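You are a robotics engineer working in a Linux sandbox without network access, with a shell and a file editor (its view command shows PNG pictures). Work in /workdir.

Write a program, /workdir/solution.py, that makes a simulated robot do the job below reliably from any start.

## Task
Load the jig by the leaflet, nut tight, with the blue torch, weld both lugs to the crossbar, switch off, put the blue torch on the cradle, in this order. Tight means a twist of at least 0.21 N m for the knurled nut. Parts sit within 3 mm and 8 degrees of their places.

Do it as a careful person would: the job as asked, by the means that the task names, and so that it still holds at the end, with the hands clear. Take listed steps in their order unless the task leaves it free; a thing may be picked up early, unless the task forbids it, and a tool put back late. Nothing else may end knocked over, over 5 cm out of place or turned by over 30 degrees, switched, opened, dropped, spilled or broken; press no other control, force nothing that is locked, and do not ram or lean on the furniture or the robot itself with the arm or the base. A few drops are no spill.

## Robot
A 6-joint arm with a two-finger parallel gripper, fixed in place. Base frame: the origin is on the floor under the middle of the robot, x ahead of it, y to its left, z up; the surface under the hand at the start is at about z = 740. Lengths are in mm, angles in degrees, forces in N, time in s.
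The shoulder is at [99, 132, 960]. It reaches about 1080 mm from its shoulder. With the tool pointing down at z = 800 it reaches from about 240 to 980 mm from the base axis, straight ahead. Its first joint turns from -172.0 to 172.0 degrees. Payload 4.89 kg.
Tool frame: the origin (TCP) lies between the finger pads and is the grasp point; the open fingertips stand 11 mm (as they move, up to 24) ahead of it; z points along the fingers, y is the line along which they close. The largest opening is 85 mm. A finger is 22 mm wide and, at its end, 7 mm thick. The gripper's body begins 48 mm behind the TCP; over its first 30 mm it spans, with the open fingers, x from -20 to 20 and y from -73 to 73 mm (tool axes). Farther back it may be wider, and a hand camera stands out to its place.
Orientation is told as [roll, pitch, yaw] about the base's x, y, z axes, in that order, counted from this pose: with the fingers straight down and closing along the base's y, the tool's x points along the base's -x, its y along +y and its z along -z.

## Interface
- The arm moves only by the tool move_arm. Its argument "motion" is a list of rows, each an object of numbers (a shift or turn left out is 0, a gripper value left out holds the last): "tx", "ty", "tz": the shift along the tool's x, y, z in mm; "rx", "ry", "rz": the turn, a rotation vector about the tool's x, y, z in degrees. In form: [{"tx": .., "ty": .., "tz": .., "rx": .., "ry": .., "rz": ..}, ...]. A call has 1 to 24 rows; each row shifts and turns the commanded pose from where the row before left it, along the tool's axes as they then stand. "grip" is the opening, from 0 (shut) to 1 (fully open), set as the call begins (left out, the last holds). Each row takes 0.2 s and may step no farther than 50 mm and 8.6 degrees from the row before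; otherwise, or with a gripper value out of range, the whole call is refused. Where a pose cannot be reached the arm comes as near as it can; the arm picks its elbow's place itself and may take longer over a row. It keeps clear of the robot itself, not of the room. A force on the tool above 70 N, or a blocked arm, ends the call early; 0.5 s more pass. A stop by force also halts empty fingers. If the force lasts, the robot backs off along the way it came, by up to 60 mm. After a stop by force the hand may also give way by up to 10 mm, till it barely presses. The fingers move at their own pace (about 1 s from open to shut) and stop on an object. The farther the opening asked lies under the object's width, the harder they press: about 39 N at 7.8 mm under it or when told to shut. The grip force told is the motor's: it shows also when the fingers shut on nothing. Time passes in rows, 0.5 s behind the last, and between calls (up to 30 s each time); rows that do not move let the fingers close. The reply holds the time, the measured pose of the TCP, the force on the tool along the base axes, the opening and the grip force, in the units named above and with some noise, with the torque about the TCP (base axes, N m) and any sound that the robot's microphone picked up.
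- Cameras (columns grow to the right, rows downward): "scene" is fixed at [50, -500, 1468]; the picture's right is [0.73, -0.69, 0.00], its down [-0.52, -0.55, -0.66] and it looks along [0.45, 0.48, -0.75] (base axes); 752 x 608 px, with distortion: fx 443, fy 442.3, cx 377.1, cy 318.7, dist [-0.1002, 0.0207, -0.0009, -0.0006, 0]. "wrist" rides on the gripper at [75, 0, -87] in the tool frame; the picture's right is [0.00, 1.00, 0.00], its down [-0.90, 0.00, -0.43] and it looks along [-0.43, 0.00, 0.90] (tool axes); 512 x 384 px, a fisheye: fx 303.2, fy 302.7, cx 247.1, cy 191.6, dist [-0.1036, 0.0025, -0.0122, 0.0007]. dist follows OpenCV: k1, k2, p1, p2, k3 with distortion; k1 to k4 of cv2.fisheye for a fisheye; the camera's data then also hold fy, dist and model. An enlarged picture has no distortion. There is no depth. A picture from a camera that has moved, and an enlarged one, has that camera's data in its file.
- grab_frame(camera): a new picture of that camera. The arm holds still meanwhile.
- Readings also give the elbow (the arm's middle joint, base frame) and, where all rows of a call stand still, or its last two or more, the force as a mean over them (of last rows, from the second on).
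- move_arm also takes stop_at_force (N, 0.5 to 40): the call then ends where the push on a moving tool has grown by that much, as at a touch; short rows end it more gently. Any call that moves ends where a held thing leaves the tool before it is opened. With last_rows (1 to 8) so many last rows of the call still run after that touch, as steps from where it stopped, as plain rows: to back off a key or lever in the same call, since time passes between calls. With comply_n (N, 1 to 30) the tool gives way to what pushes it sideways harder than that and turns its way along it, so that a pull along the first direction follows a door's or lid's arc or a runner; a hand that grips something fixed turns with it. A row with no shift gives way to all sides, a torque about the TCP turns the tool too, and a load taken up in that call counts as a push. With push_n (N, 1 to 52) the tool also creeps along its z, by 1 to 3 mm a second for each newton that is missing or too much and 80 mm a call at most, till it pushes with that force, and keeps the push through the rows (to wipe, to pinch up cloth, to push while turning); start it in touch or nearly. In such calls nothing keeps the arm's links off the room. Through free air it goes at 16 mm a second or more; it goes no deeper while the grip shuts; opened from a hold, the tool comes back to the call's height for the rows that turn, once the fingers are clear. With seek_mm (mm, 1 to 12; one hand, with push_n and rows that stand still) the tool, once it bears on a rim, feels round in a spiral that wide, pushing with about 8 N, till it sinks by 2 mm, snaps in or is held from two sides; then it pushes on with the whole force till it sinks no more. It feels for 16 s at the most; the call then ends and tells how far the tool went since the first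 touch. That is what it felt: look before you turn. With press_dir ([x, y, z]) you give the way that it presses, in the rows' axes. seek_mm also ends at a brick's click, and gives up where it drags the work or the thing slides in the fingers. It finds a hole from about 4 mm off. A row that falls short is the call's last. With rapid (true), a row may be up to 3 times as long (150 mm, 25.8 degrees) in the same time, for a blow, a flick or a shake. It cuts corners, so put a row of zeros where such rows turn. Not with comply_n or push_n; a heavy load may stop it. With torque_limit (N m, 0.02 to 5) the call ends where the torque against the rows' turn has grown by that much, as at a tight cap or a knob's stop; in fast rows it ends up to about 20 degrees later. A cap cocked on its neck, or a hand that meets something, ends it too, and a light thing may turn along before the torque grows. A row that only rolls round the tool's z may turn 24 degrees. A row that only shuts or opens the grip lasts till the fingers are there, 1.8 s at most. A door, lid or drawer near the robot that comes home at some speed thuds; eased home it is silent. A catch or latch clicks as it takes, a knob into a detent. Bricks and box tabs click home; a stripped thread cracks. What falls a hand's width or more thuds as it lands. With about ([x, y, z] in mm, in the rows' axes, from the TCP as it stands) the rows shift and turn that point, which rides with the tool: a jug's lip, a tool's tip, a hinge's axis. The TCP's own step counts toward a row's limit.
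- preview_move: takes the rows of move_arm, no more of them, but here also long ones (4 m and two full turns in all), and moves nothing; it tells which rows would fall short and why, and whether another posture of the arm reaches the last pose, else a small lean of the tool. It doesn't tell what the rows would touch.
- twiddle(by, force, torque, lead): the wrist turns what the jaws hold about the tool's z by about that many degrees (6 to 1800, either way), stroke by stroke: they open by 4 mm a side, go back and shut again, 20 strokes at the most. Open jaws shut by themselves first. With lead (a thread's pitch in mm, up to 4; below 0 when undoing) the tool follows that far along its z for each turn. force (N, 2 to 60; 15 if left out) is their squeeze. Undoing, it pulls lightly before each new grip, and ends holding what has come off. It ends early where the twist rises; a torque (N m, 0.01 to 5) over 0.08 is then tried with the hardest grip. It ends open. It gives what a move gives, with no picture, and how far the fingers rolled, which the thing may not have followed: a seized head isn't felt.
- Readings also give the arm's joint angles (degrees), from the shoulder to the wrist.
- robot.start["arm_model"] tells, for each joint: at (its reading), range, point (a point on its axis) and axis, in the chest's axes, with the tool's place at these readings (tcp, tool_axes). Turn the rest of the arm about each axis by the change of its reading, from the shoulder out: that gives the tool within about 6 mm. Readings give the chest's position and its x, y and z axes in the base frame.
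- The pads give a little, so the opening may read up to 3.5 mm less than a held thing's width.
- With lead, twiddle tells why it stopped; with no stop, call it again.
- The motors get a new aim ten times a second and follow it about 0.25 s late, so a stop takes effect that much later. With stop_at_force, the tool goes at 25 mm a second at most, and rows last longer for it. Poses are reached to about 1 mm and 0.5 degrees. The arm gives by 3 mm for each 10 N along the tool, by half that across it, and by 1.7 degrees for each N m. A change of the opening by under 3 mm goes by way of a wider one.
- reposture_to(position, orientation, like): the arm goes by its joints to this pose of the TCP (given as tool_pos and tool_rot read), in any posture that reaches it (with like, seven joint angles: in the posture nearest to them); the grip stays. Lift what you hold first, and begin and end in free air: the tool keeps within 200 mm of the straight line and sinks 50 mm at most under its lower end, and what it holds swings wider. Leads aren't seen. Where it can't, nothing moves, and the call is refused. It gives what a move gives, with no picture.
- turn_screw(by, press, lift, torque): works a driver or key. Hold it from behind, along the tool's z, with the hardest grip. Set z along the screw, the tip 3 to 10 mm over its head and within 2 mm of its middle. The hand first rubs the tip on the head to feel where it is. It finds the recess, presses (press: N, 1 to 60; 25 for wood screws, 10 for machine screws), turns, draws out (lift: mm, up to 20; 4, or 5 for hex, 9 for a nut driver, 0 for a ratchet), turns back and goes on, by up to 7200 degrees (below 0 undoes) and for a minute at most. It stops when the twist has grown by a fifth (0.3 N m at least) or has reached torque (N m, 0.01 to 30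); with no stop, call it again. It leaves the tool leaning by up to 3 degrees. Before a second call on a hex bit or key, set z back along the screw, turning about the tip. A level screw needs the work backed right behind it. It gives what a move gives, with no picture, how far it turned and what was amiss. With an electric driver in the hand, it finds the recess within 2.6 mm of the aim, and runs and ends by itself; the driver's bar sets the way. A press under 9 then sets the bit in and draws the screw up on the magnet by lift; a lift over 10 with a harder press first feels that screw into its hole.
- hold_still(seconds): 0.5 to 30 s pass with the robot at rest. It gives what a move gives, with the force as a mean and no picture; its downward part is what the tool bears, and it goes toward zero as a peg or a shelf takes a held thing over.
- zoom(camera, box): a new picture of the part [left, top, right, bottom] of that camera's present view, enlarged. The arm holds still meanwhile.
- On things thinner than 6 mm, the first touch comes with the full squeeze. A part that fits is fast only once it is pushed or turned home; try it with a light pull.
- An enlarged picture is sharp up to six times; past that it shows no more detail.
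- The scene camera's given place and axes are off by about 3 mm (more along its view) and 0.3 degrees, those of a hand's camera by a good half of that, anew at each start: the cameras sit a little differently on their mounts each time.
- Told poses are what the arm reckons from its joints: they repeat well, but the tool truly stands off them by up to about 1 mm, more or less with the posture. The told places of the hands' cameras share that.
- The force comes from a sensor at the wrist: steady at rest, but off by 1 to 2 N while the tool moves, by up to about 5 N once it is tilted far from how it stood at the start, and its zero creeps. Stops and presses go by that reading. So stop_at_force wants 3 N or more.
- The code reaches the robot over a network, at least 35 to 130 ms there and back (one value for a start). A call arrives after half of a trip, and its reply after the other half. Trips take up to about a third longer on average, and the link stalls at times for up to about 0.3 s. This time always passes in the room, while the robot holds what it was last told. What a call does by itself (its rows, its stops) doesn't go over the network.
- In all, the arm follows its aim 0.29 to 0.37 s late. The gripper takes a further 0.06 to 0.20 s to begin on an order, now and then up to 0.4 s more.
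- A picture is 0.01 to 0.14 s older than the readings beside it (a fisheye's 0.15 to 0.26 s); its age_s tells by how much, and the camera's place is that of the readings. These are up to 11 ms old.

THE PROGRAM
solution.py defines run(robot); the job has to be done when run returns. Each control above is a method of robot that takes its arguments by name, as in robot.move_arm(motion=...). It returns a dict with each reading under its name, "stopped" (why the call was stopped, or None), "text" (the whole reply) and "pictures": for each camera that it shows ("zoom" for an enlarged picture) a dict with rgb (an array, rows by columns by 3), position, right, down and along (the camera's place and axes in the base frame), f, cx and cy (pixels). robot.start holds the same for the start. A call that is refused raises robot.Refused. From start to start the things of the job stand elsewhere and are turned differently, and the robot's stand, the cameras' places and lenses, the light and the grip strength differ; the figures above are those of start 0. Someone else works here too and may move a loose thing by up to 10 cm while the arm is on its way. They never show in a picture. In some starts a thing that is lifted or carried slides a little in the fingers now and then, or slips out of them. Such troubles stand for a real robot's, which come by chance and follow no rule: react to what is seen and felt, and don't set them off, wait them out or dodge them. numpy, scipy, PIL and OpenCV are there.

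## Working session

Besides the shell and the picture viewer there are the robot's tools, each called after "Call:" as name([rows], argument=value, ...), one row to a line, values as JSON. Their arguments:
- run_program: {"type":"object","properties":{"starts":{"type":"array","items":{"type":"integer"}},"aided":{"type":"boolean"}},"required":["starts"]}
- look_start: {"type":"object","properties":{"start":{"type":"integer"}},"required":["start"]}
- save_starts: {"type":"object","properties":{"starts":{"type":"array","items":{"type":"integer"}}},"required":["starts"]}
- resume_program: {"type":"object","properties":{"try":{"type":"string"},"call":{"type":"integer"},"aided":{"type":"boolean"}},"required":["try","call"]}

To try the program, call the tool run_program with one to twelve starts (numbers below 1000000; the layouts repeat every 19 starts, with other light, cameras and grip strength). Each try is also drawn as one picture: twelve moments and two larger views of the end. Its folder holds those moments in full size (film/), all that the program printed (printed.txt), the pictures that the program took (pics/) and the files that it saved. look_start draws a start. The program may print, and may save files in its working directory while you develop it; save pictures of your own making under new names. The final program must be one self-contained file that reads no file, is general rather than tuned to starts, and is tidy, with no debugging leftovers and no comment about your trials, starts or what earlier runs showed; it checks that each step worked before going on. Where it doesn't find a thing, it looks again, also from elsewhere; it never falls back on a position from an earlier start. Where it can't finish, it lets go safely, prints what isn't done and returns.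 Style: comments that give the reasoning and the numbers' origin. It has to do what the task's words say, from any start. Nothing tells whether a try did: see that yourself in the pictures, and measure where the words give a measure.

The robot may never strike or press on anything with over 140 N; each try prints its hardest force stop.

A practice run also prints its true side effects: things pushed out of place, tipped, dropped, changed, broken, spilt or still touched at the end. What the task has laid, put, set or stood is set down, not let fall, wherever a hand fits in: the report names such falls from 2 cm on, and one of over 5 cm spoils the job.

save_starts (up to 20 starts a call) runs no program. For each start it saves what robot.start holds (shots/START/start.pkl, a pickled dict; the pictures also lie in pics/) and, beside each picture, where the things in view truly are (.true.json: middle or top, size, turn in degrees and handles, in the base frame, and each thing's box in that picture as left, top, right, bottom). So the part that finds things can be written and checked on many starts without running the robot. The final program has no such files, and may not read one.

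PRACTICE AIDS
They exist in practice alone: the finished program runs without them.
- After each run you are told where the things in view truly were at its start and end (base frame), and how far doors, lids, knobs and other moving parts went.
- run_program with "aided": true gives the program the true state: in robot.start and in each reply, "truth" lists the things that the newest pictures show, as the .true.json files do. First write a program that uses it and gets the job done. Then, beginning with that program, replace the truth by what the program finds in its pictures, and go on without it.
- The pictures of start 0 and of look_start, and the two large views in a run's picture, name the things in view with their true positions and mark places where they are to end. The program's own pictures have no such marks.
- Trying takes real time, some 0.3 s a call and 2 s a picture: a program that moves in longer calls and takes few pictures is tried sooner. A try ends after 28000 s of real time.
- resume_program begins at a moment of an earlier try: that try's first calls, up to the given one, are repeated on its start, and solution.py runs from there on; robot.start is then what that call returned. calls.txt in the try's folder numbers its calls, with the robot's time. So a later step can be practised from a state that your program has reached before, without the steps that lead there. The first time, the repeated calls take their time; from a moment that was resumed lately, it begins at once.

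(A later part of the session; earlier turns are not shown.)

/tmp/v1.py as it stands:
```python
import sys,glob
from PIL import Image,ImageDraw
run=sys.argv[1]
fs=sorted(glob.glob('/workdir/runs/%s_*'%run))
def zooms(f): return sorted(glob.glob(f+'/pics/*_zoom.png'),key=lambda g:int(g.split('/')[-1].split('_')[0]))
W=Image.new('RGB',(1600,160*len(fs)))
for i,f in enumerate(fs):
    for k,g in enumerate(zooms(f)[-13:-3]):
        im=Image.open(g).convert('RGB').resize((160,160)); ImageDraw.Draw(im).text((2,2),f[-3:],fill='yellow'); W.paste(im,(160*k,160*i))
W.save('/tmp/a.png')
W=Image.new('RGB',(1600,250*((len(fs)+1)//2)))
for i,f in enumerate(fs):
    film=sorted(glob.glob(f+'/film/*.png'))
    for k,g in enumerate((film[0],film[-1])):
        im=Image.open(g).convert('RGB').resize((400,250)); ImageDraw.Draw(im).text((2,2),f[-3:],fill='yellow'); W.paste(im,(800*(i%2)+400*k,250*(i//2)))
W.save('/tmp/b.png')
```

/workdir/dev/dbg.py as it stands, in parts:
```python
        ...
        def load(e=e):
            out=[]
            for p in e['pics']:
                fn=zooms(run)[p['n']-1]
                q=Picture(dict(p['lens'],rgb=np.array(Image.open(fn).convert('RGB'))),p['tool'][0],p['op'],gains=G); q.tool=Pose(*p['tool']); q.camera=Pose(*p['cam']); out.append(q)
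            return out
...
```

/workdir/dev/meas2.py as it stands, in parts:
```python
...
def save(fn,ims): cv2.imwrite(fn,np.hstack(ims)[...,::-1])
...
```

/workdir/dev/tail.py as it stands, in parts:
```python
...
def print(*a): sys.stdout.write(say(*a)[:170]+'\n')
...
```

Call:
run_program(starts=[153,154,155,156,157,158,159,160,161,162,163,164])

```text
start 153: the program ran to its end; ended at 1075 s after 516 calls; force stops 0; side effects: none; picture: runs/038_start153/film.png
truly, at the start (base frame, mm): crossbar middle [567.0, 217.0, 760.0], turned -96.0 degrees; locating pin middle [641.0, 117.0, 793.0], turned 122.0 degrees; pivot bush middle [746.0, 299.0, 765.0], turned 41.0 degrees; copper spacer middle [477.0, -203.0, 750.0], turned -31.0 degrees; lug plate middle [531.0, -249.0, 763.0], turned -99.0 degrees; locating pin middle [448.0, 317.0, 777.0], turned 49.0 degrees; pivot bush middle [462.0, 108.0, 765.0], turned 19.0 degrees; copper spacer middle [631.0, -333.0, 750.0], turned 64.0 degrees; lug plate middle [518.0, -327.0, 763.0], turned -99.0 degrees; clamp strap middle [680.0, 345.0, 764.0], turned -90.0 degrees; knurled nut middle [796.0, 353.0, 748.0], turned 23.0 degrees; blue torch middle [810.0, -234.0, 807.0], turned -90.0 degrees; cradle top [810.0, -260.0, 819.0], turned -90.0 degrees; blue pin board middle [600.0, 380.0, 754.0], turned -90.0 degrees
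truly, at the end (base frame, mm): crossbar middle [600.0, 70.0, 782.0], turned -90.0 degrees; locating pin middle [515.0, 70.0, 779.0], turned 91.0 degrees; pivot bush middle [685.0, 70.0, 787.0], turned -15.0 degrees; copper spacer middle [555.0, 26.0, 766.0], turned -105.0 degrees; lug plate middle [555.0, 26.0, 780.0], turned -90.0 degrees; locating pin middle [685.0, 70.0, 779.0], turned 52.0 degrees; pivot bush middle [515.0, 70.0, 787.0], turned -11.0 degrees; copper spacer middle [645.0, 26.0, 766.0], turned 64.0 degrees; lug plate middle [645.0, 26.0, 780.0], turned -90.0 degrees; clamp strap middle [601.0, 107.0, 807.0], turned -90.0 degrees; knurled nut middle [600.0, 108.0, 820.0], turned -29.0 degrees; blue torch middle [811.0, -234.0, 807.0], turned -90.0 degrees; cradle top [810.0, -260.0, 819.0], turned -90.0 degrees; red torch button middle [811.0, -215.0, 856.0], slid to -0.0 (shut 0.0, open 4.0); blue lug board middle [535.0, -226.0, 752.0], turned -99.0 degrees
truly, parts that move: red torch button slides from 0 (shut) to 4 (open) mm: -0 at the start, -0 to 4 on the way, -0 at the end
Once more: the bush slipped out of the fingers
Once more: the crossbar slipped out of the fingers
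Once more: the crossbar slipped out of the fingers
Once more: the nut has been moved
The job is done.

start 154: the program ran to its end; ended at 922 s after 381 calls; force stops 0; side effects: none; picture: runs/038_start154/film.png
truly, at the start (base frame, mm): crossbar middle [690.0, -401.0, 760.0], turned -126.0 degrees; locating pin middle [719.0, -100.0, 789.0], turned -58.0 degrees; pivot bush middle [910.0, -307.0, 765.0], turned -44.0 degrees; copper spacer middle [288.0, -673.0, 762.0], turned 164.0 degrees; lug plate middle [195.0, -700.0, 763.0], turned -155.0 degrees; locating pin middle [621.0, -201.0, 789.0], turned -8.0 degrees; pivot bush middle [685.0, -582.0, 765.0], turned -172.0 degrees; copper spacer middle [552.0, -710.0, 750.0], turned 153.0 degrees; lug plate middle [122.0, -733.0, 763.0], turned -155.0 degrees; clamp strap middle [778.0, -318.0, 764.0], turned -135.0 degrees; knurled nut middle [851.0, -190.0, 751.0], turned 76.0 degrees; blue torch middle [443.0, -844.0, 807.0], turned -135.0 degrees; cradle top [425.0, -863.0, 819.0], turned -135.0 degrees
truly, at the end (base frame, mm): crossbar middle [510.0, -480.0, 782.0], turned -135.0 degrees; locating pin middle [570.0, -540.0, 779.0], turned -117.0 degrees; pivot bush middle [570.0, -540.0, 787.0], turned -74.0 degrees; lug plate middle [446.0, -480.0, 780.0], turned -135.0 degrees; locating pin middle [449.0, -420.0, 779.0], turned -67.0 degrees; pivot bush middle [449.0, -420.0, 787.0], turned -171.0 degrees; lug plate middle [510.0, -544.0, 780.0], turned -135.0 degrees; clamp strap middle [536.0, -454.0, 807.0], turned -135.0 degrees; knurled nut middle [536.0, -454.0, 820.0], turned 117.0 degrees; blue torch middle [444.0, -844.0, 807.0], turned -135.0 degrees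; cradle top [425.0, -863.0, 819.0], turned -135.0 degrees; red torch button middle [458.0, -830.0, 856.0], slid to -0.0 (shut 0.0, open 4.0); blue lug board middle [216.0, -690.0, 752.0], turned -155.0 degrees; leaflet middle [814.0, -723.0, 873.0], turned -122.0 degrees
truly, parts that move: red torch button slides from 0 (shut) to 4 (open) mm: -0 at the start, -0 to 4 on the way, -0 at the end
The job is done.

start 155: the program ran to its end; ended at 992 s after 423 calls; force stops 0; side effects: none; picture: runs/038_start155/film.png
truly, at the start (base frame, mm): crossbar middle [544.0, -173.0, 760.0], turned -137.0 degrees; locating pin middle [695.0, -320.0, 777.0], turned 91.0 degrees; pivot bush middle [631.0, 20.0, 750.0], turned -136.0 degrees; copper spacer middle [143.0, -477.0, 756.0], turned 18.0 degrees; lug plate middle [226.0, -503.0, 763.0], turned -160.0 degrees; locating pin middle [508.0, -328.0, 793.0], turned -16.0 degrees; pivot bush middle [849.0, -83.0, 765.0], turned -36.0 degrees; copper spacer middle [324.0, -304.0, 750.0], turned -164.0 degrees; lug plate middle [151.0, -531.0, 763.0], turned -160.0 degrees; clamp strap middle [736.0, -202.0, 764.0], turned -138.0 degrees; knurled nut middle [827.0, -224.0, 748.0], turned -122.0 degrees; blue torch middle [408.0, -667.0, 807.0], turned -135.0 degrees; cradle top [389.0, -686.0, 819.0], turned -135.0 degrees; blue lug board middle [248.0, -495.0, 752.0], turned -160.0 degrees; red torch button middle [421.0, -653.0, 856.0], slid to -0.0 (shut 0.0, open 4.0)
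truly, at the end (base frame, mm): crossbar middle [475.0, -305.0, 782.0], turned -135.0 degrees; locating pin middle [534.0, -364.0, 779.0], turned 107.0 degrees; pivot bush middle [414.0, -245.0, 787.0], turned -97.0 degrees; copper spacer middle [475.0, -366.0, 766.0], turned -47.0 degrees; lug plate middle [411.0, -304.0, 780.0], turned -135.0 degrees; locating pin middle [414.0, -244.0, 779.0], turned -76.0 degrees; pivot bush middle [535.0, -364.0, 787.0], turned -21.0 degrees; copper spacer middle [412.0, -303.0, 766.0], turned 16.0 degrees; lug plate middle [475.0, -367.0, 780.0], turned -134.0 degrees; clamp strap middle [500.0, -278.0, 807.0], turned -135.0 degrees; knurled nut middle [501.0, -277.0, 820.0], turned -109.0 degrees; blue torch middle [408.0, -667.0, 807.0], turned -135.0 degrees; cradle top [389.0, -686.0, 819.0], turned -135.0 degrees; red torch button middle [422.0, -654.0, 856.0], slid to -0.0 (shut 0.0, open 4.0); blue lug board middle [248.0, -495.0, 752.0], turned -160.0 degrees
truly, parts that move: red torch button slides from 0 (shut) to 4 (open) mm: -0 at the start, -0 to 4 on the way, -0 at the end
Once more: the lug slipped out of the fingers
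The job is done.

start 156: the program ran to its end; ended at 980 s after 417 calls; force stops 0; side effects: none; picture: runs/038_start156/film.png
truly, at the start (base frame, mm): crossbar middle [677.0, -301.0, 760.0], turned -130.0 degrees; locating pin middle [815.0, -332.0, 777.0], turned -43.0 degrees; pivot bush middle [865.0, -217.0, 777.0], turned 137.0 degrees; copper spacer middle [236.0, -503.0, 750.0], turned -91.0 degrees; lug plate middle [267.0, -588.0, 763.0], turned -134.0 degrees; locating pin middle [517.0, -364.0, 793.0], turned -148.0 degrees; pivot bush middle [822.0, -141.0, 777.0], turned 171.0 degrees; copper spacer middle [469.0, -549.0, 750.0], turned -144.0 degrees; lug plate middle [212.0, -646.0, 763.0], turned -134.0 degrees; clamp strap middle [787.0, -251.0, 764.0], turned -135.0 degrees; knurled nut middle [960.0, -157.0, 748.0], turned 164.0 degrees; blue torch middle [479.0, -738.0, 807.0], turned -135.0 degrees; cradle top [460.0, -756.0, 819.0], turned -135.0 degrees; blue lug board middle [283.0, -571.0, 752.0], turned -134.0 degrees
truly, at the end (base frame, mm): crossbar middle [545.0, -374.0, 782.0], turned -135.0 degrees; locating pin middle [605.0, -434.0, 779.0], turned -88.0 degrees; pivot bush middle [484.0, -314.0, 787.0], turned 121.0 degrees; lug plate middle [482.0, -374.0, 780.0], turned -135.0 degrees; locating pin middle [484.0, -314.0, 779.0], turned -163.0 degrees; pivot bush middle [604.0, -434.0, 787.0], turned 156.0 degrees; lug plate middle [546.0, -438.0, 780.0], turned -135.0 degrees; clamp strap middle [572.0, -348.0, 807.0], turned -135.0 degrees; knurled nut middle [571.0, -348.0, 820.0], turned 144.0 degrees; blue torch middle [480.0, -737.0, 807.0], turned -135.0 degrees; cradle top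 [460.0, -756.0, 819.0], turned -135.0 degrees; red torch button middle [494.0, -724.0, 856.0], slid to -0.0 (shut 0.0, open 4.0); blue lug board middle [283.0, -571.0, 752.0], turned -134.0 degrees
truly, parts that move: red torch button slides from 0 (shut) to 4 (open) mm: -0 at the start, -0 to 4 on the way, -0 at the end
Once more: the crossbar has been moved
The job is done.

start 157: the program ran to its end; ended at 1080 s after 438 calls; force stops 0; side effects: none; picture: runs/038_start157/film.png
truly, at the start (base frame, mm): crossbar middle [748.0, 207.0, 760.0], turned -90.0 degrees; locating pin middle [781.0, 100.0, 793.0], turned -34.0 degrees; pivot bush middle [589.0, 183.0, 765.0], turned 15.0 degrees; copper spacer middle [711.0, -344.0, 750.0], turned -123.0 degrees; lug plate middle [605.0, -228.0, 763.0], turned -96.0 degrees; locating pin middle [686.0, 601.0, 751.0], turned 160.0 degrees; pivot bush middle [712.0, 309.0, 765.0], turned -99.0 degrees; copper spacer middle [719.0, -251.0, 750.0], turned 136.0 degrees; lug plate middle [597.0, -307.0, 763.0], turned -96.0 degrees; clamp strap middle [797.0, 369.0, 764.0], turned -98.0 degrees; knurled nut middle [890.0, 327.0, 748.0], turned -105.0 degrees; blue torch middle [910.0, -234.0, 807.0], turned -90.0 degrees; cradle top [910.0, -260.0, 819.0], turned -90.0 degrees
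truly, at the end (base frame, mm): crossbar middle [700.0, 70.0, 782.0], turned -90.0 degrees; locating pin middle [615.0, 70.0, 779.0], turned -65.0 degrees; pivot bush middle [614.0, 70.0, 787.0], turned -31.0 degrees; lug plate middle [655.0, 26.0, 780.0], turned -90.0 degrees; locating pin middle [785.0, 70.0, 779.0], turned 121.0 degrees; pivot bush middle [785.0, 70.0, 787.0], turned -129.0 degrees; lug plate middle [745.0, 26.0, 780.0], turned -90.0 degrees; clamp strap middle [700.0, 107.0, 807.0], turned -90.0 degrees; knurled nut middle [700.0, 108.0, 820.0], turned -24.0 degrees; blue torch middle [910.0, -233.0, 807.0], turned -90.0 degrees; cradle top [910.0, -260.0, 819.0], turned -90.0 degrees; red torch button middle [910.0, -213.0, 856.0], slid to -0.0 (shut 0.0, open 4.0); blue lug board middle [608.0, -205.0, 752.0], turned -96.0 degrees
truly, parts that move: red torch button slides from 0 (shut) to 4 (open) mm: -0 at the start, -0 to 4 on the way, -0 at the end
Once more: the spacer has been moved
The job is done.

start 158: the program ran to its end; ended at 1070 s after 486 calls; force stops 0; side effects: none; picture: runs/038_start158/film.png
truly, at the start (base frame, mm): crossbar middle [595.0, -218.0, 760.0], turned 46.0 degrees; locating pin middle [524.0, -370.0, 793.0], turned 13.0 degrees; pivot bush middle [859.0, -260.0, 765.0], turned -151.0 degrees; copper spacer middle [158.0, -662.0, 750.0], turned 145.0 degrees; lug plate middle [309.0, -518.0, 763.0], turned -135.0 degrees; locating pin middle [885.0, -65.0, 777.0], turned 34.0 degrees; pivot bush middle [738.0, -127.0, 777.0], turned 35.0 degrees; copper spacer middle [444.0, -541.0, 750.0], turned 74.0 degrees; lug plate middle [253.0, -575.0, 763.0], turned -135.0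 degrees; clamp strap middle [757.0, -178.0, 764.0], turned -132.0 degrees; knurled nut middle [885.0, -169.0, 748.0], turned -129.0 degrees; blue torch middle [443.0, -702.0, 807.0], turned -135.0 degrees; cradle top [425.0, -721.0, 819.0], turned -135.0 degrees
truly, at the end (base frame, mm): crossbar middle [509.0, -338.0, 782.0], turned 45.0 degrees; locating pin middle [449.0, -279.0, 779.0], turned -2.0 degrees; pivot bush middle [569.0, -399.0, 787.0], turned -166.0 degrees; lug plate middle [510.0, -402.0, 780.0], turned -135.0 degrees; locating pin middle [569.0, -399.0, 779.0], turned -41.0 degrees; pivot bush middle [449.0, -279.0, 787.0], turned -6.0 degrees; lug plate middle [447.0, -338.0, 780.0], turned -135.0 degrees; clamp strap middle [536.0, -313.0, 807.0], turned -135.0 degrees; knurled nut middle [536.0, -312.0, 820.0], turned -94.0 degrees; blue torch middle [444.0, -703.0, 807.0], turned -135.0 degrees; cradle top [425.0, -721.0, 819.0], turned -135.0 degrees; blue lug board middle [326.0, -501.0, 752.0], turned -135.0 degrees; red torch button middle [458.0, -689.0, 856.0], slid to -0.0 (shut 0.0, open 4.0)
truly, parts that move: red torch button slides from 0 (shut) to 4 (open) mm: -0 at the start, -0 to 4 on the way, -0 at the end
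Once more: the bush slipped out of the fingers
Once more: the lug slipped out of the fingers
The job is done.

start 159: the program ran to its end; ended at 943 s after 424 calls; force stops 0; side effects: none; picture: runs/038_start159/film.png
truly, at the start (base frame, mm): crossbar middle [130.0, 589.0, 760.0], turned 135.0 degrees; locating pin middle [127.0, 905.0, 777.0], turned -124.0 degrees; pivot bush middle [122.0, 460.0, 765.0], turned -92.0 degrees; copper spacer middle [543.0, 383.0, 750.0], turned -136.0 degrees; lug plate middle [507.0, 319.0, 763.0], turned -71.0 degrees; locating pin middle [86.0, 694.0, 789.0], turned -109.0 degrees; pivot bush middle [19.0, 552.0, 765.0], turned -175.0 degrees; copper spacer middle [412.0, 612.0, 750.0], turned 102.0 degrees; lug plate middle [533.0, 243.0, 763.0], turned -71.0 degrees; clamp strap middle [153.0, 773.0, 764.0], turned -58.0 degrees; knurled nut middle [141.0, 850.0, 760.0], turned 23.0 degrees; blue torch middle [632.0, 443.0, 807.0], turned -45.0 degrees; cradle top [651.0, 424.0, 819.0], turned -45.0 degrees; blue lug board middle [500.0, 341.0, 752.0], turned -71.0 degrees; red torch button middle [618.0, 457.0, 856.0], slid to -0.0 (shut 0.0, open 4.0)
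truly, at the end (base frame, mm): crossbar middle [269.0, 511.0, 782.0], turned 135.0 degrees; locating pin middle [329.0, 569.0, 779.0], turned -170.0 degrees; pivot bush middle [209.0, 450.0, 787.0], turned -79.0 degrees; copper spacer middle [332.0, 510.0, 766.0], turned -16.0 degrees; lug plate middle [268.0, 446.0, 780.0], turned -42.0 degrees; locating pin middle [209.0, 449.0, 779.0], turned -138.0 degrees; pivot bush middle [329.0, 570.0, 787.0], turned 122.0 degrees; copper spacer middle [268.0, 446.0, 766.0], turned 132.0 degrees; lug plate middle [331.0, 510.0, 780.0], turned -45.0 degrees; clamp strap middle [242.0, 536.0, 807.0], turned -45.0 degrees; knurled nut middle [242.0, 536.0, 820.0], turned -74.0 degrees; blue torch middle [631.0, 443.0, 807.0], turned -45.0 degrees; cradle top [651.0, 424.0, 819.0], turned -45.0 degrees; red torch button middle [617.0, 456.0, 856.0], slid to -0.0 (shut 0.0, open 4.0); blue lug board middle [500.0, 341.0, 752.0], turned -71.0 degrees
truly, parts that move: red torch button slides from 0 (shut) to 4 (open) mm: -0 at the start, -0 to 4 on the way, -0 at the end
Once more: the nut slipped out of the fingers
The job is done.

start 160: the program ran to its end; ended at 897 s after 394 calls; force stops 0; side effects: none; picture: runs/038_start160/film.png
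truly, at the start (base frame, mm): crossbar middle [693.0, 289.0, 760.0], turned -95.0 degrees; locating pin middle [659.0, 149.0, 793.0], turned -14.0 degrees; pivot bush middle [503.0, 444.0, 777.0], turned -177.0 degrees; copper spacer middle [602.0, -56.0, 750.0], turned 36.0 degrees; lug plate middle [541.0, -149.0, 763.0], turned -91.0 degrees; locating pin middle [451.0, 356.0, 777.0], turned -78.0 degrees; pivot bush middle [551.0, 494.0, 777.0], turned -2.0 degrees; copper spacer middle [634.0, -213.0, 750.0], turned 35.0 degrees; lug plate middle [540.0, -229.0, 763.0], turned -91.0 degrees; clamp strap middle [696.0, 428.0, 764.0], turned -84.0 degrees; knurled nut middle [722.0, 554.0, 760.0], turned -67.0 degrees; blue torch middle [810.0, -184.0, 807.0], turned -90.0 degrees; cradle top [810.0, -210.0, 819.0], turned -90.0 degrees; blue lug board middle [541.0, -126.0, 752.0], turned -91.0 degrees; red torch button middle [810.0, -164.0, 856.0], slid to -0.0 (shut 0.0, open 4.0)
truly, at the end (base frame, mm): crossbar middle [601.0, 120.0, 782.0], turned -90.0 degrees; locating pin middle [515.0, 120.0, 779.0], turned -44.0 degrees; pivot bush middle [516.0, 120.0, 787.0], turned 153.0 degrees; lug plate middle [555.0, 76.0, 780.0], turned -90.0 degrees; locating pin middle [685.0, 120.0, 779.0], turned -108.0 degrees; pivot bush middle [686.0, 120.0, 787.0], turned -32.0 degrees; copper spacer middle [645.0, 77.0, 766.0], turned 66.0 degrees; lug plate middle [645.0, 76.0, 780.0], turned -90.0 degrees; clamp strap middle [601.0, 159.0, 807.0], turned 90.0 degrees; knurled nut middle [600.0, 158.0, 820.0], turned -159.0 degrees; blue torch middle [811.0, -184.0, 807.0], turned -90.0 degrees; cradle top [810.0, -210.0, 819.0], turned -90.0 degrees; blue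 lug board middle [541.0, -126.0, 752.0], turned -91.0 degrees; red torch button middle [811.0, -164.0, 856.0], slid to -0.0 (shut 0.0, open 4.0)
truly, parts that move: red torch button slides from 0 (shut) to 4 (open) mm: -0 at the start, -0 to 4 on the way, -0 at the end
Once more: the torch doesn't sink into its cradle
Once more: the torch doesn't sink into its cradle
The job is done.

start 161: the program ran to its end; ended at 888 s after 380 calls; force stops 0; side effects: none; picture: runs/038_start161/film.png
truly, at the start (base frame, mm): crossbar middle [657.0, -332.0, 760.0], turned -140.0 degrees; locating pin middle [479.0, -409.0, 793.0], turned -78.0 degrees; pivot bush middle [799.0, -462.0, 765.0], turned -159.0 degrees; copper spacer middle [169.0, -731.0, 750.0], turned -80.0 degrees; lug plate middle [298.0, -760.0, 763.0], turned -154.0 degrees; locating pin middle [948.0, -236.0, 777.0], turned -145.0 degrees; pivot bush middle [851.0, -307.0, 750.0], turned -139.0 degrees; copper spacer middle [523.0, -655.0, 750.0], turned 90.0 degrees; lug plate middle [226.0, -795.0, 763.0], turned -154.0 degrees; clamp strap middle [774.0, -284.0, 764.0], turned -136.0 degrees; knurled nut middle [844.0, -410.0, 748.0], turned 61.0 degrees; blue torch middle [479.0, -808.0, 807.0], turned -135.0 degrees; cradle top [460.0, -827.0, 819.0], turned -135.0 degrees; blue pin board middle [744.0, -202.0, 754.0], turned -136.0 degrees
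truly, at the end (base frame, mm): crossbar middle [544.0, -445.0, 782.0], turned -135.0 degrees; locating pin middle [484.0, -385.0, 779.0], turned -109.0 degrees; pivot bush middle [484.0, -385.0, 787.0], turned 172.0 degrees; lug plate middle [482.0, -444.0, 780.0], turned -135.0 degrees; locating pin middle [604.0, -505.0, 779.0], turned -176.0 degrees; pivot bush middle [604.0, -505.0, 787.0], turned 171.0 degrees; lug plate middle [545.0, -508.0, 780.0], turned -135.0 degrees; clamp strap middle [571.0, -418.0, 807.0], turned -135.0 degrees; knurled nut middle [572.0, -418.0, 820.0], turned 118.0 degrees; blue torch middle [479.0, -809.0, 807.0], turned -135.0 degrees; cradle top [460.0, -827.0, 819.0], turned -135.0 degrees; red torch button middle [493.0, -795.0, 856.0], slid to -0.0 (shut 0.0, open 4.0); blue lug board middle [319.0, -750.0, 752.0], turned -154.0 degrees
truly, parts that move: red torch button slides from 0 (shut) to 4 (open) mm: -0 at the start, -0 to 4 on the way, -0 at the end
The job is done.

start 162: the program ran to its end; ended at 921 s after 382 calls; force stops 0; side effects: none; picture: runs/038_start162/film.png
truly, at the start (base frame, mm): crossbar middle [587.0, -120.0, 760.0], turned -135.0 degrees; locating pin middle [808.0, -164.0, 777.0], turned -154.0 degrees; pivot bush middle [496.0, -106.0, 765.0], turned 88.0 degrees; copper spacer middle [506.0, -465.0, 750.0], turned 137.0 degrees; lug plate middle [271.0, -521.0, 763.0], turned -119.0 degrees; locating pin middle [700.0, 64.0, 789.0], turned -130.0 degrees; pivot bush middle [769.0, -209.0, 765.0], turned -74.0 degrees; copper spacer middle [583.0, -376.0, 750.0], turned -157.0 degrees; lug plate middle [232.0, -591.0, 763.0], turned -119.0 degrees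; clamp strap middle [734.0, -103.0, 764.0], turned -131.0 degrees; knurled nut middle [889.0, -9.0, 748.0], turned 178.0 degrees; blue torch middle [408.0, -596.0, 807.0], turned -135.0 degrees; cradle top [389.0, -615.0, 819.0], turned -135.0 degrees; red torch button middle [421.0, -583.0, 856.0], slid to -0.0 (shut 0.0, open 4.0); blue lug board middle [282.0, -500.0, 752.0], turned -119.0 degrees; blue torch lead middle [264.0, -795.0, 764.0]
truly, at the end (base frame, mm): crossbar middle [474.0, -233.0, 782.0], turned -135.0 degrees; locating pin middle [413.0, -173.0, 779.0], turned 161.0 degrees; pivot bush middle [414.0, -173.0, 787.0], turned 148.0 degrees; copper spacer middle [475.0, -295.0, 766.0], turned 137.0 degrees; lug plate middle [411.0, -232.0, 780.0], turned -135.0 degrees; locating pin middle [533.0, -293.0, 779.0], turned -175.0 degrees; pivot bush middle [534.0, -293.0, 787.0], turned -60.0 degrees; copper spacer middle [412.0, -232.0, 766.0], turned 68.0 degrees; lug plate middle [475.0, -296.0, 780.0], turned -135.0 degrees; clamp strap middle [502.0, -206.0, 807.0], turned 45.0 degrees; knurled nut middle [501.0, -206.0, 820.0], turned 10.0 degrees; blue torch middle [409.0, -596.0, 807.0], turned -135.0 degrees; cradle top [389.0, -615.0, 819.0], turned -135.0 degrees; red torch button middle [422.0, -582.0, 856.0], slid to -0.0 (shut 0.0, open 4.0); blue lug board middle [282.0, -500.0, 752.0], turned -119.0 degrees
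truly, parts that move: red torch button slides from 0 (shut) to 4 (open) mm: -0 at the start, -0 to 4 on the way, -0 at the end
The job is done.

start 163: the program ran to its end; ended at 849 s after 381 calls; force stops 0; side effects: none; picture: runs/038_start163/film.png
truly, at the start (base frame, mm): crossbar middle [489.0, -193.0, 760.0], turned -133.0 degrees; locating pin middle [578.0, -66.0, 789.0], turned -141.0 degrees; pivot bush middle [714.0, -9.0, 777.0], turned 105.0 degrees; copper spacer middle [386.0, -438.0, 750.0], turned -129.0 degrees; lug plate middle [122.0, -478.0, 763.0], turned -131.0 degrees; locating pin middle [677.0, -296.0, 777.0], turned 119.0 degrees; pivot bush middle [346.0, -155.0, 765.0], turned 66.0 degrees; copper spacer middle [295.0, -453.0, 750.0], turned -127.0 degrees; lug plate middle [69.0, -538.0, 763.0], turned -131.0 degrees; clamp strap middle [699.0, -116.0, 764.0], turned -123.0 degrees; knurled nut middle [764.0, -215.0, 748.0], turned 40.0 degrees; blue torch middle [337.0, -667.0, 807.0], turned -135.0 degrees; cradle top [318.0, -686.0, 819.0], turned -135.0 degrees; blue pin board middle [650.0, -43.0, 754.0], turned -123.0 degrees
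truly, at the end (base frame, mm): crossbar middle [404.0, -303.0, 782.0], turned -135.0 degrees; locating pin middle [463.0, -364.0, 779.0], turned 159.0 degrees; pivot bush middle [464.0, -363.0, 787.0], turned 75.0 degrees; copper spacer middle [341.0, -302.0, 766.0], turned 52.0 degrees; lug plate middle [340.0, -303.0, 780.0], turned -135.0 degrees; locating pin middle [343.0, -244.0, 779.0], turned 58.0 degrees; pivot bush middle [343.0, -244.0, 787.0], turned 50.0 degrees; copper spacer middle [405.0, -366.0, 766.0], turned -113.0 degrees; lug plate middle [404.0, -366.0, 780.0], turned -135.0 degrees; clamp strap middle [429.0, -277.0, 807.0], turned -135.0 degrees; knurled nut middle [430.0, -277.0, 820.0], turned 69.0 degrees; blue torch middle [336.0, -666.0, 807.0], turned -135.0 degrees; cradle top [318.0, -686.0, 819.0], turned -135.0 degrees; red torch button middle [350.0, -653.0, 856.0], slid to -0.0 (shut 0.0, open 4.0); blue lug board middle [137.0, -461.0, 752.0], turned -131.0 degrees
truly, parts that move: red torch button slides from 0 (shut) to 4 (open) mm: -0 at the start, -0 to 4 on the way, -0 at the end
The job is done.

start 164: the program ran to its end; ended at 920 s after 391 calls; force stops 0; side effects: none; picture: runs/038_start164/film.png
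truly, at the start (base frame, mm): crossbar middle [562.0, 269.0, 760.0], turned -95.0 degrees; locating pin middle [490.0, 470.0, 789.0], turned 30.0 degrees; pivot bush middle [736.0, 290.0, 765.0], turned -14.0 degrees; copper spacer middle [765.0, -70.0, 750.0], turned 164.0 degrees; lug plate middle [625.0, -247.0, 763.0], turned -72.0 degrees; locating pin middle [625.0, 555.0, 777.0], turned 164.0 degrees; pivot bush middle [765.0, 444.0, 765.0], turned 54.0 degrees; copper spacer middle [871.0, -185.0, 750.0], turned -5.0 degrees; lug plate middle [650.0, -323.0, 763.0], turned -72.0 degrees; clamp strap middle [682.0, 412.0, 764.0], turned -86.0 degrees; knurled nut middle [780.0, 366.0, 748.0], turned 48.0 degrees; blue torch middle [810.0, -184.0, 807.0], turned -90.0 degrees; cradle top [810.0, -210.0, 819.0], turned -90.0 degrees; blue pin board middle [600.0, 442.0, 754.0], turned -86.0 degrees
truly, at the end (base frame, mm): crossbar middle [600.0, 120.0, 782.0], turned -90.0 degrees; locating pin middle [515.0, 120.0, 779.0], turned -31.0 degrees; pivot bush middle [514.0, 120.0, 787.0], turned -15.0 degrees; copper spacer middle [555.0, 77.0, 766.0], turned 75.0 degrees; lug plate middle [555.0, 76.0, 780.0], turned -90.0 degrees; locating pin middle [685.0, 120.0, 779.0], turned 104.0 degrees; pivot bush middle [685.0, 120.0, 787.0], turned 23.0 degrees; copper spacer middle [645.0, 77.0, 766.0], turned -106.0 degrees; lug plate middle [645.0, 76.0, 780.0], turned -90.0 degrees; clamp strap middle [601.0, 158.0, 807.0], turned 90.0 degrees; knurled nut middle [600.0, 158.0, 820.0], turned -102.0 degrees; blue torch middle [811.0, -184.0, 807.0], turned -90.0 degrees; cradle top [810.0, -210.0, 819.0], turned -90.0 degrees; red torch button middle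 [811.0, -164.0, 856.0], slid to -0.0 (shut 0.0, open 4.0); blue lug board middle [618.0, -225.0, 752.0], turned -72.0 degrees
truly, parts that move: red torch button slides from 0 (shut) to 4 (open) mm: -0 at the start, -0 to 4 on the way, -0 at the end
The job is done.
```

```bash
cd /workdir && python3 /tmp/v1.py 038 && d=runs/038_start160 && tail -75 $d/calls.txt | tr '\n' ';' && ls $d/pics | tail -16
```

```text
320 750.7 s move_arm;321 753.6 s move_arm;322 756.3 s move_arm;323 756.4 s zoom;324 758.1 s move_arm;325 760.7 s move_arm;326 760.7 s zoom;327 762.1 s move_arm;328 767.7 s move_arm;329 773.2 s move_arm;330 775.3 s move_arm;331 776.8 s move_arm;332 776.9 s zoom;333 778.7 s move_arm;334 778.7 s zoom;335 780.5 s move_arm;336 783.0 s move_arm;337 783.1 s zoom;338 784.5 s move_arm;339 790.0 s move_arm;340 795.6 s move_arm;341 797.8 s move_arm;342 799.3 s move_arm;343 799.4 s zoom;344 802.6 s move_arm;345 802.6 s zoom;346 806.1 s move_arm;347 807.0 s move_arm;348 810.6 s move_arm;349 812.5 s move_arm;350 815.4 s move_arm;351 816.7 s move_arm;352 816.8 s zoom;353 820.3 s move_arm;354 821.2 s move_arm;355 825.0 s move_arm;356 826.9 s move_arm;357 829.8 s move_arm;358 831.1 s move_arm;359 831.2 s zoom;360 834.6 s move_arm;361 835.5 s move_arm;362 839.4 s move_arm;363 840.7 s move_arm;364 843.2 s move_arm;365 845.8 s move_arm;366 845.8 s zoom;367 848.0 s move_arm;368 848.0 s zoom;369 850.7 s move_arm;370 852.2 s move_arm;371 856.3 s move_arm;372 857.9 s move_arm;373 860.0 s move_arm;374 860.1 s zoom;375 862.2 s move_arm;376 862.3 s zoom;377 865.1 s move_arm;378 866.0 s move_arm;379 868.3 s move_arm;380 869.8 s move_arm;381 871.8 s move_arm;382 874.6 s move_arm;383 876.0 s move_arm;384 876.0 s zoom;385 879.5 s move_arm;386 880.4 s move_arm;387 884.8 s move_arm;388 886.1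 s move_arm;389 888.6 s move_arm;390 891.1 s move_arm;391 891.2 s zoom;392 893.4 s move_arm;393 893.4 s zoom;394 896.7 s move_arm;404_zoom.json
404_zoom.png
412_zoom.json
412_zoom.png
414_zoom.json
414_zoom.png
420_zoom.json
420_zoom.png
422_zoom.json
422_zoom.png
430_zoom.json
430_zoom.png
438_zoom.json
438_zoom.png
440_zoom.json
440_zoom.png
```

View /tmp/a.png

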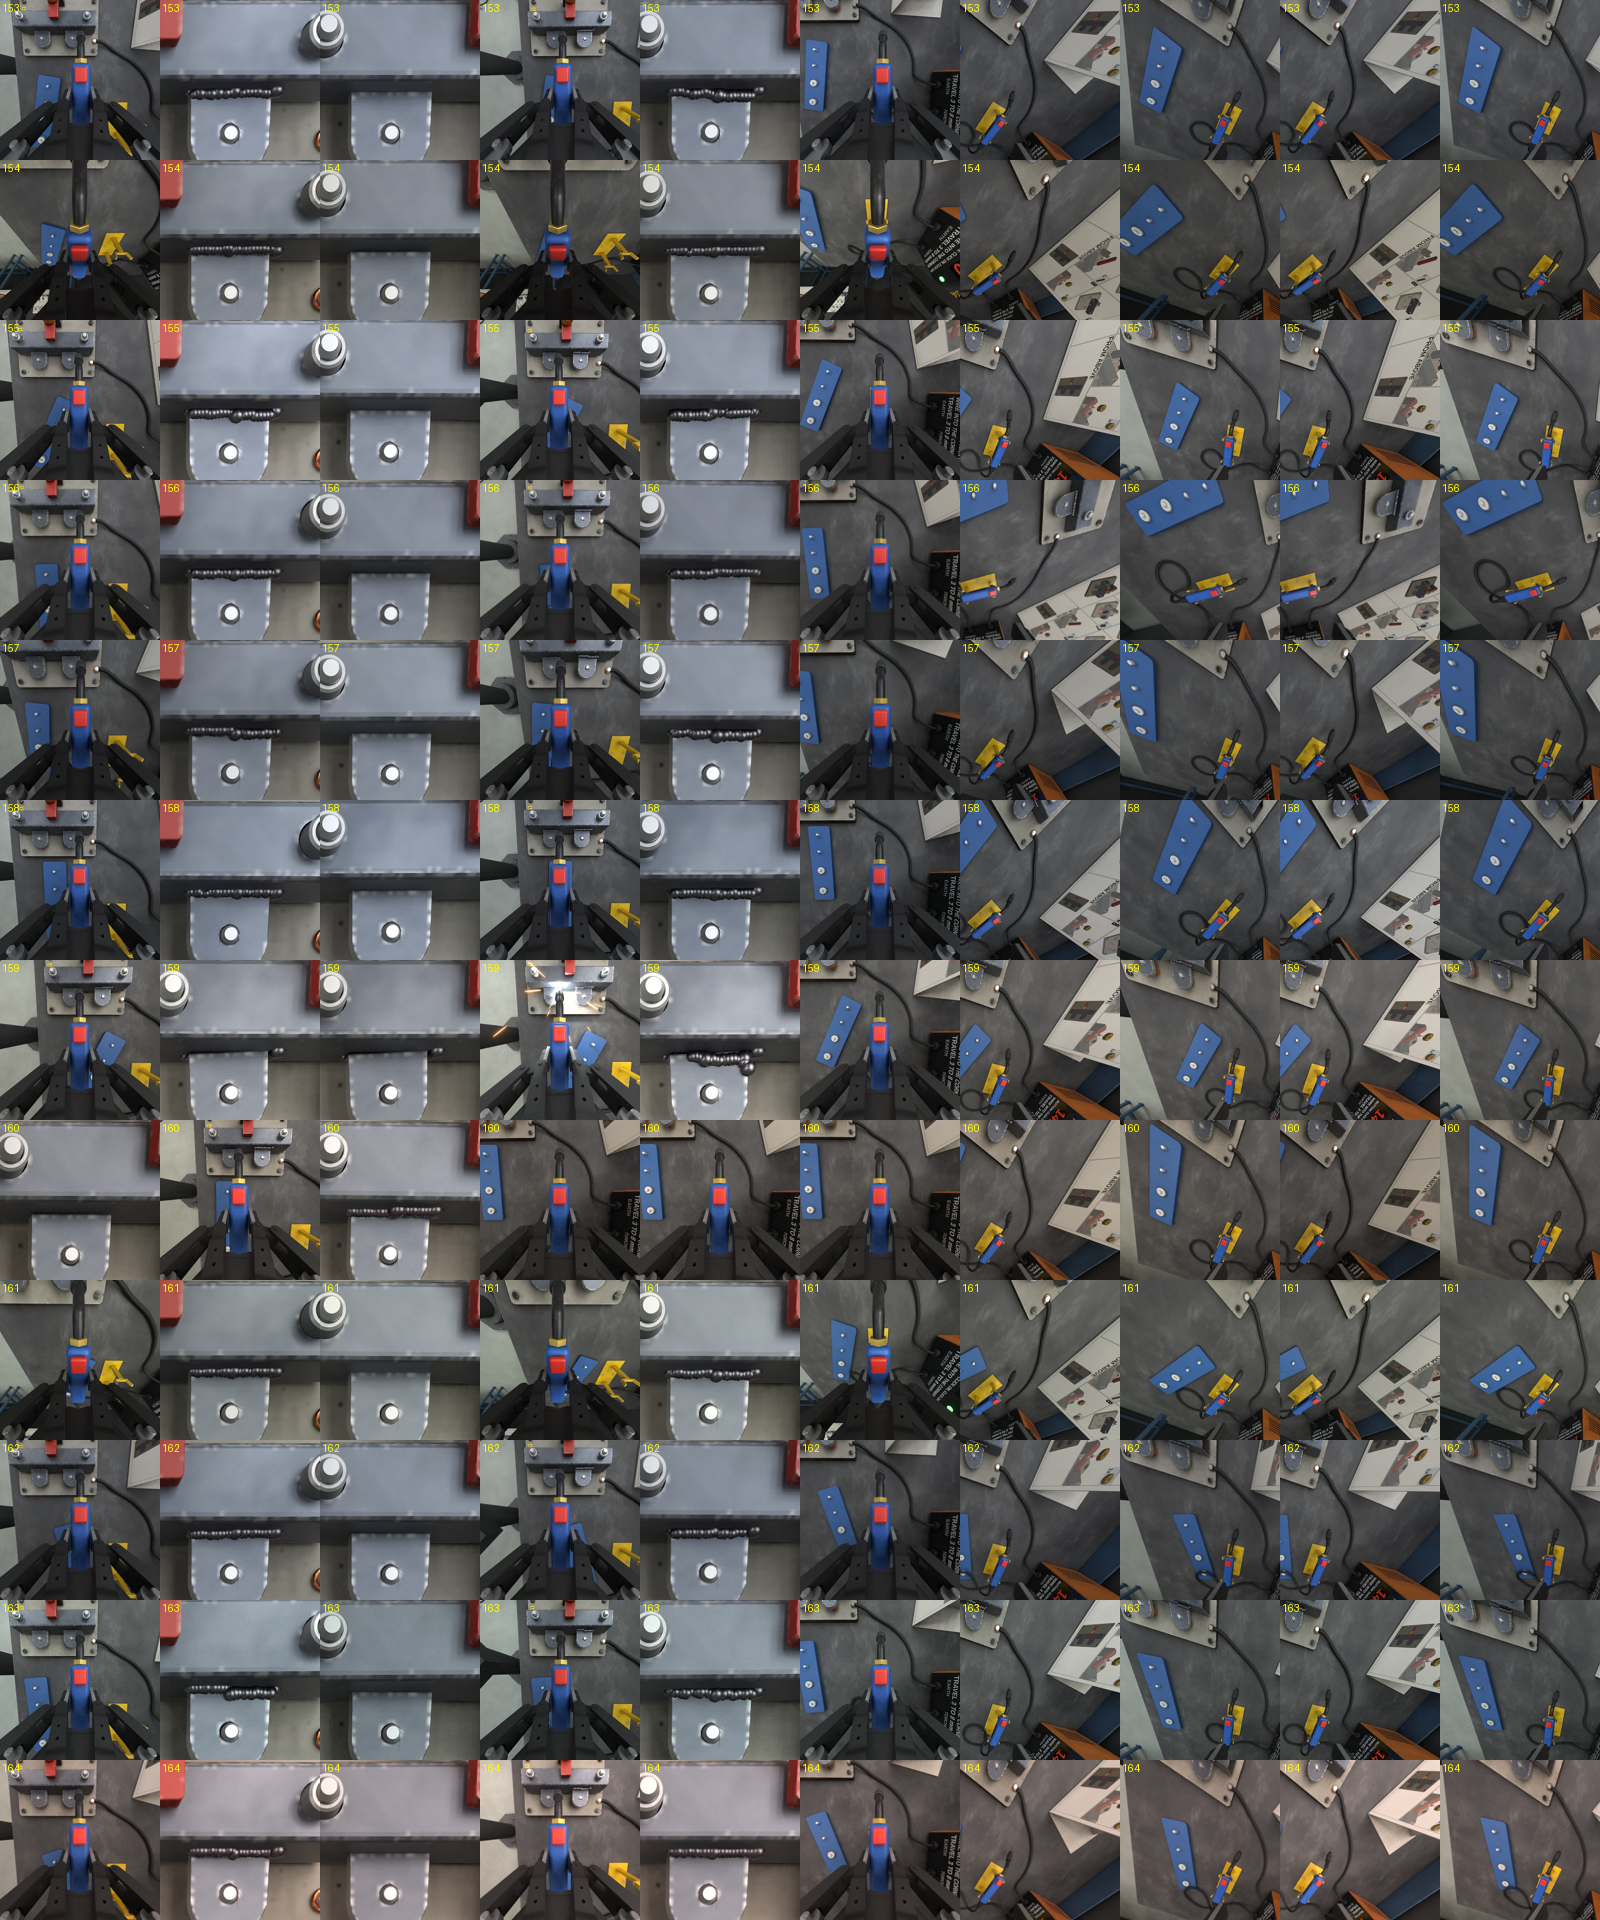

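```bash
cd /workdir && d=runs/038_start159 && tail -92 $d/calls.txt | tr '\n' ';' && python3 - <<'E'
import glob,json
from PIL import Image,ImageDraw
fs=sorted(glob.glob('/workdir/runs/038_start159/pics/*_zoom.png'),key=lambda g:int(g.split('/')[-1].split('_')[0]))[-19:-7]
W=Image.new('RGB',(1600,1200))
for k,g in enumerate(fs):
    im=Image.open(g).convert('RGB'); print(g.split('/')[-1],im.size,json.load(open(g[:-3]+'json'))['position']); im=im.resize((400,400)); ImageDraw.Draw(im).text((2,2),g.split('/')[-1],fill='yellow'); W.paste(im,(400*(k%4),400*(k//4)))
W.save('/tmp/c.png')
E
```

```text
333 774.0 s move_arm;334 774.1 s zoom;335 776.0 s move_arm;336 776.1 s zoom;337 779.3 s move_arm;338 779.4 s zoom;339 781.5 s move_arm;340 781.6 s zoom;341 783.9 s move_arm;342 785.3 s move_arm;343 789.6 s move_arm;344 791.1 s move_arm;345 793.2 s move_arm;346 793.2 s zoom;347 795.4 s move_arm;348 795.4 s zoom;349 800.5 s move_arm;350 801.3 s move_arm;351 803.6 s move_arm;352 805.1 s move_arm;353 806.9 s move_arm;354 809.6 s move_arm;355 812.3 s move_arm;356 812.4 s zoom;357 814.1 s move_arm;358 816.6 s move_arm;359 816.7 s zoom;360 818.1 s move_arm;361 823.6 s move_arm;362 829.0 s move_arm;363 831.1 s move_arm;364 832.6 s move_arm;365 832.7 s zoom;366 834.5 s move_arm;367 834.6 s zoom;368 836.5 s move_arm;369 839.0 s move_arm;370 839.1 s zoom;371 840.5 s move_arm;372 846.0 s move_arm;373 851.5 s move_arm;374 853.6 s move_arm;375 855.1 s move_arm;376 855.2 s zoom;377 856.5 s move_arm;378 856.6 s zoom;379 858.3 s move_arm;380 860.9 s move_arm;381 860.9 s zoom;382 862.5 s move_arm;383 868.0 s move_arm;384 870.3 s move_arm;385 872.4 s move_arm;386 874.0 s move_arm;387 874.1 s zoom;388 877.3 s move_arm;389 877.4 s zoom;390 880.6 s move_arm;391 881.5 s move_arm;392 885.9 s move_arm;393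 887.2 s move_arm;394 889.6 s move_arm;395 891.9 s move_arm;396 892.0 s zoom;397 894.1 s move_arm;398 894.2 s zoom;399 896.7 s move_arm;400 898.1 s move_arm;401 902.4 s move_arm;402 903.9 s move_arm;403 906.0 s move_arm;404 906.1 s zoom;405 908.3 s move_arm;406 908.4 s zoom;407 911.2 s move_arm;408 912.0 s move_arm;409 914.5 s move_arm;410 916.2 s move_arm;411 918.1 s move_arm;412 921.0 s move_arm;413 922.2 s move_arm;414 922.4 s zoom;415 925.8 s move_arm;416 926.6 s move_arm;417 930.9 s move_arm;418 932.5 s move_arm;419 935.0 s move_arm;420 937.3 s move_arm;421 937.4 s zoom;422 939.5 s move_arm;423 939.6 s zoom;424 943.4 s move_arm;391_zoom.png (512, 512) [678.0, 395.7, 1151.3]
393_zoom.png (512, 512) [480.1, 395.2, 1150.5]
401_zoom.png (512, 512) [319.2, 404.5, 1059.4]
405_zoom.png (512, 512) [419.0, 457.6, 1000.9]
411_zoom.png (512, 512) [320.0, 402.8, 1059.1]
413_zoom.png (512, 512) [256.7, 340.3, 1060.5]
416_zoom.png (512, 512) [355.3, 394.2, 1000.2]
422_zoom.png (512, 512) [256.1, 340.2, 1059.1]
424_zoom.png (512, 512) [256.3, 340.2, 1059.9]
428_zoom.png (512, 512) [351.3, 389.8, 1000.2]
434_zoom.png (512, 512) [255.9, 339.6, 1059.8]
436_zoom.png (512, 512) [613.1, 460.7, 1039.0]
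```

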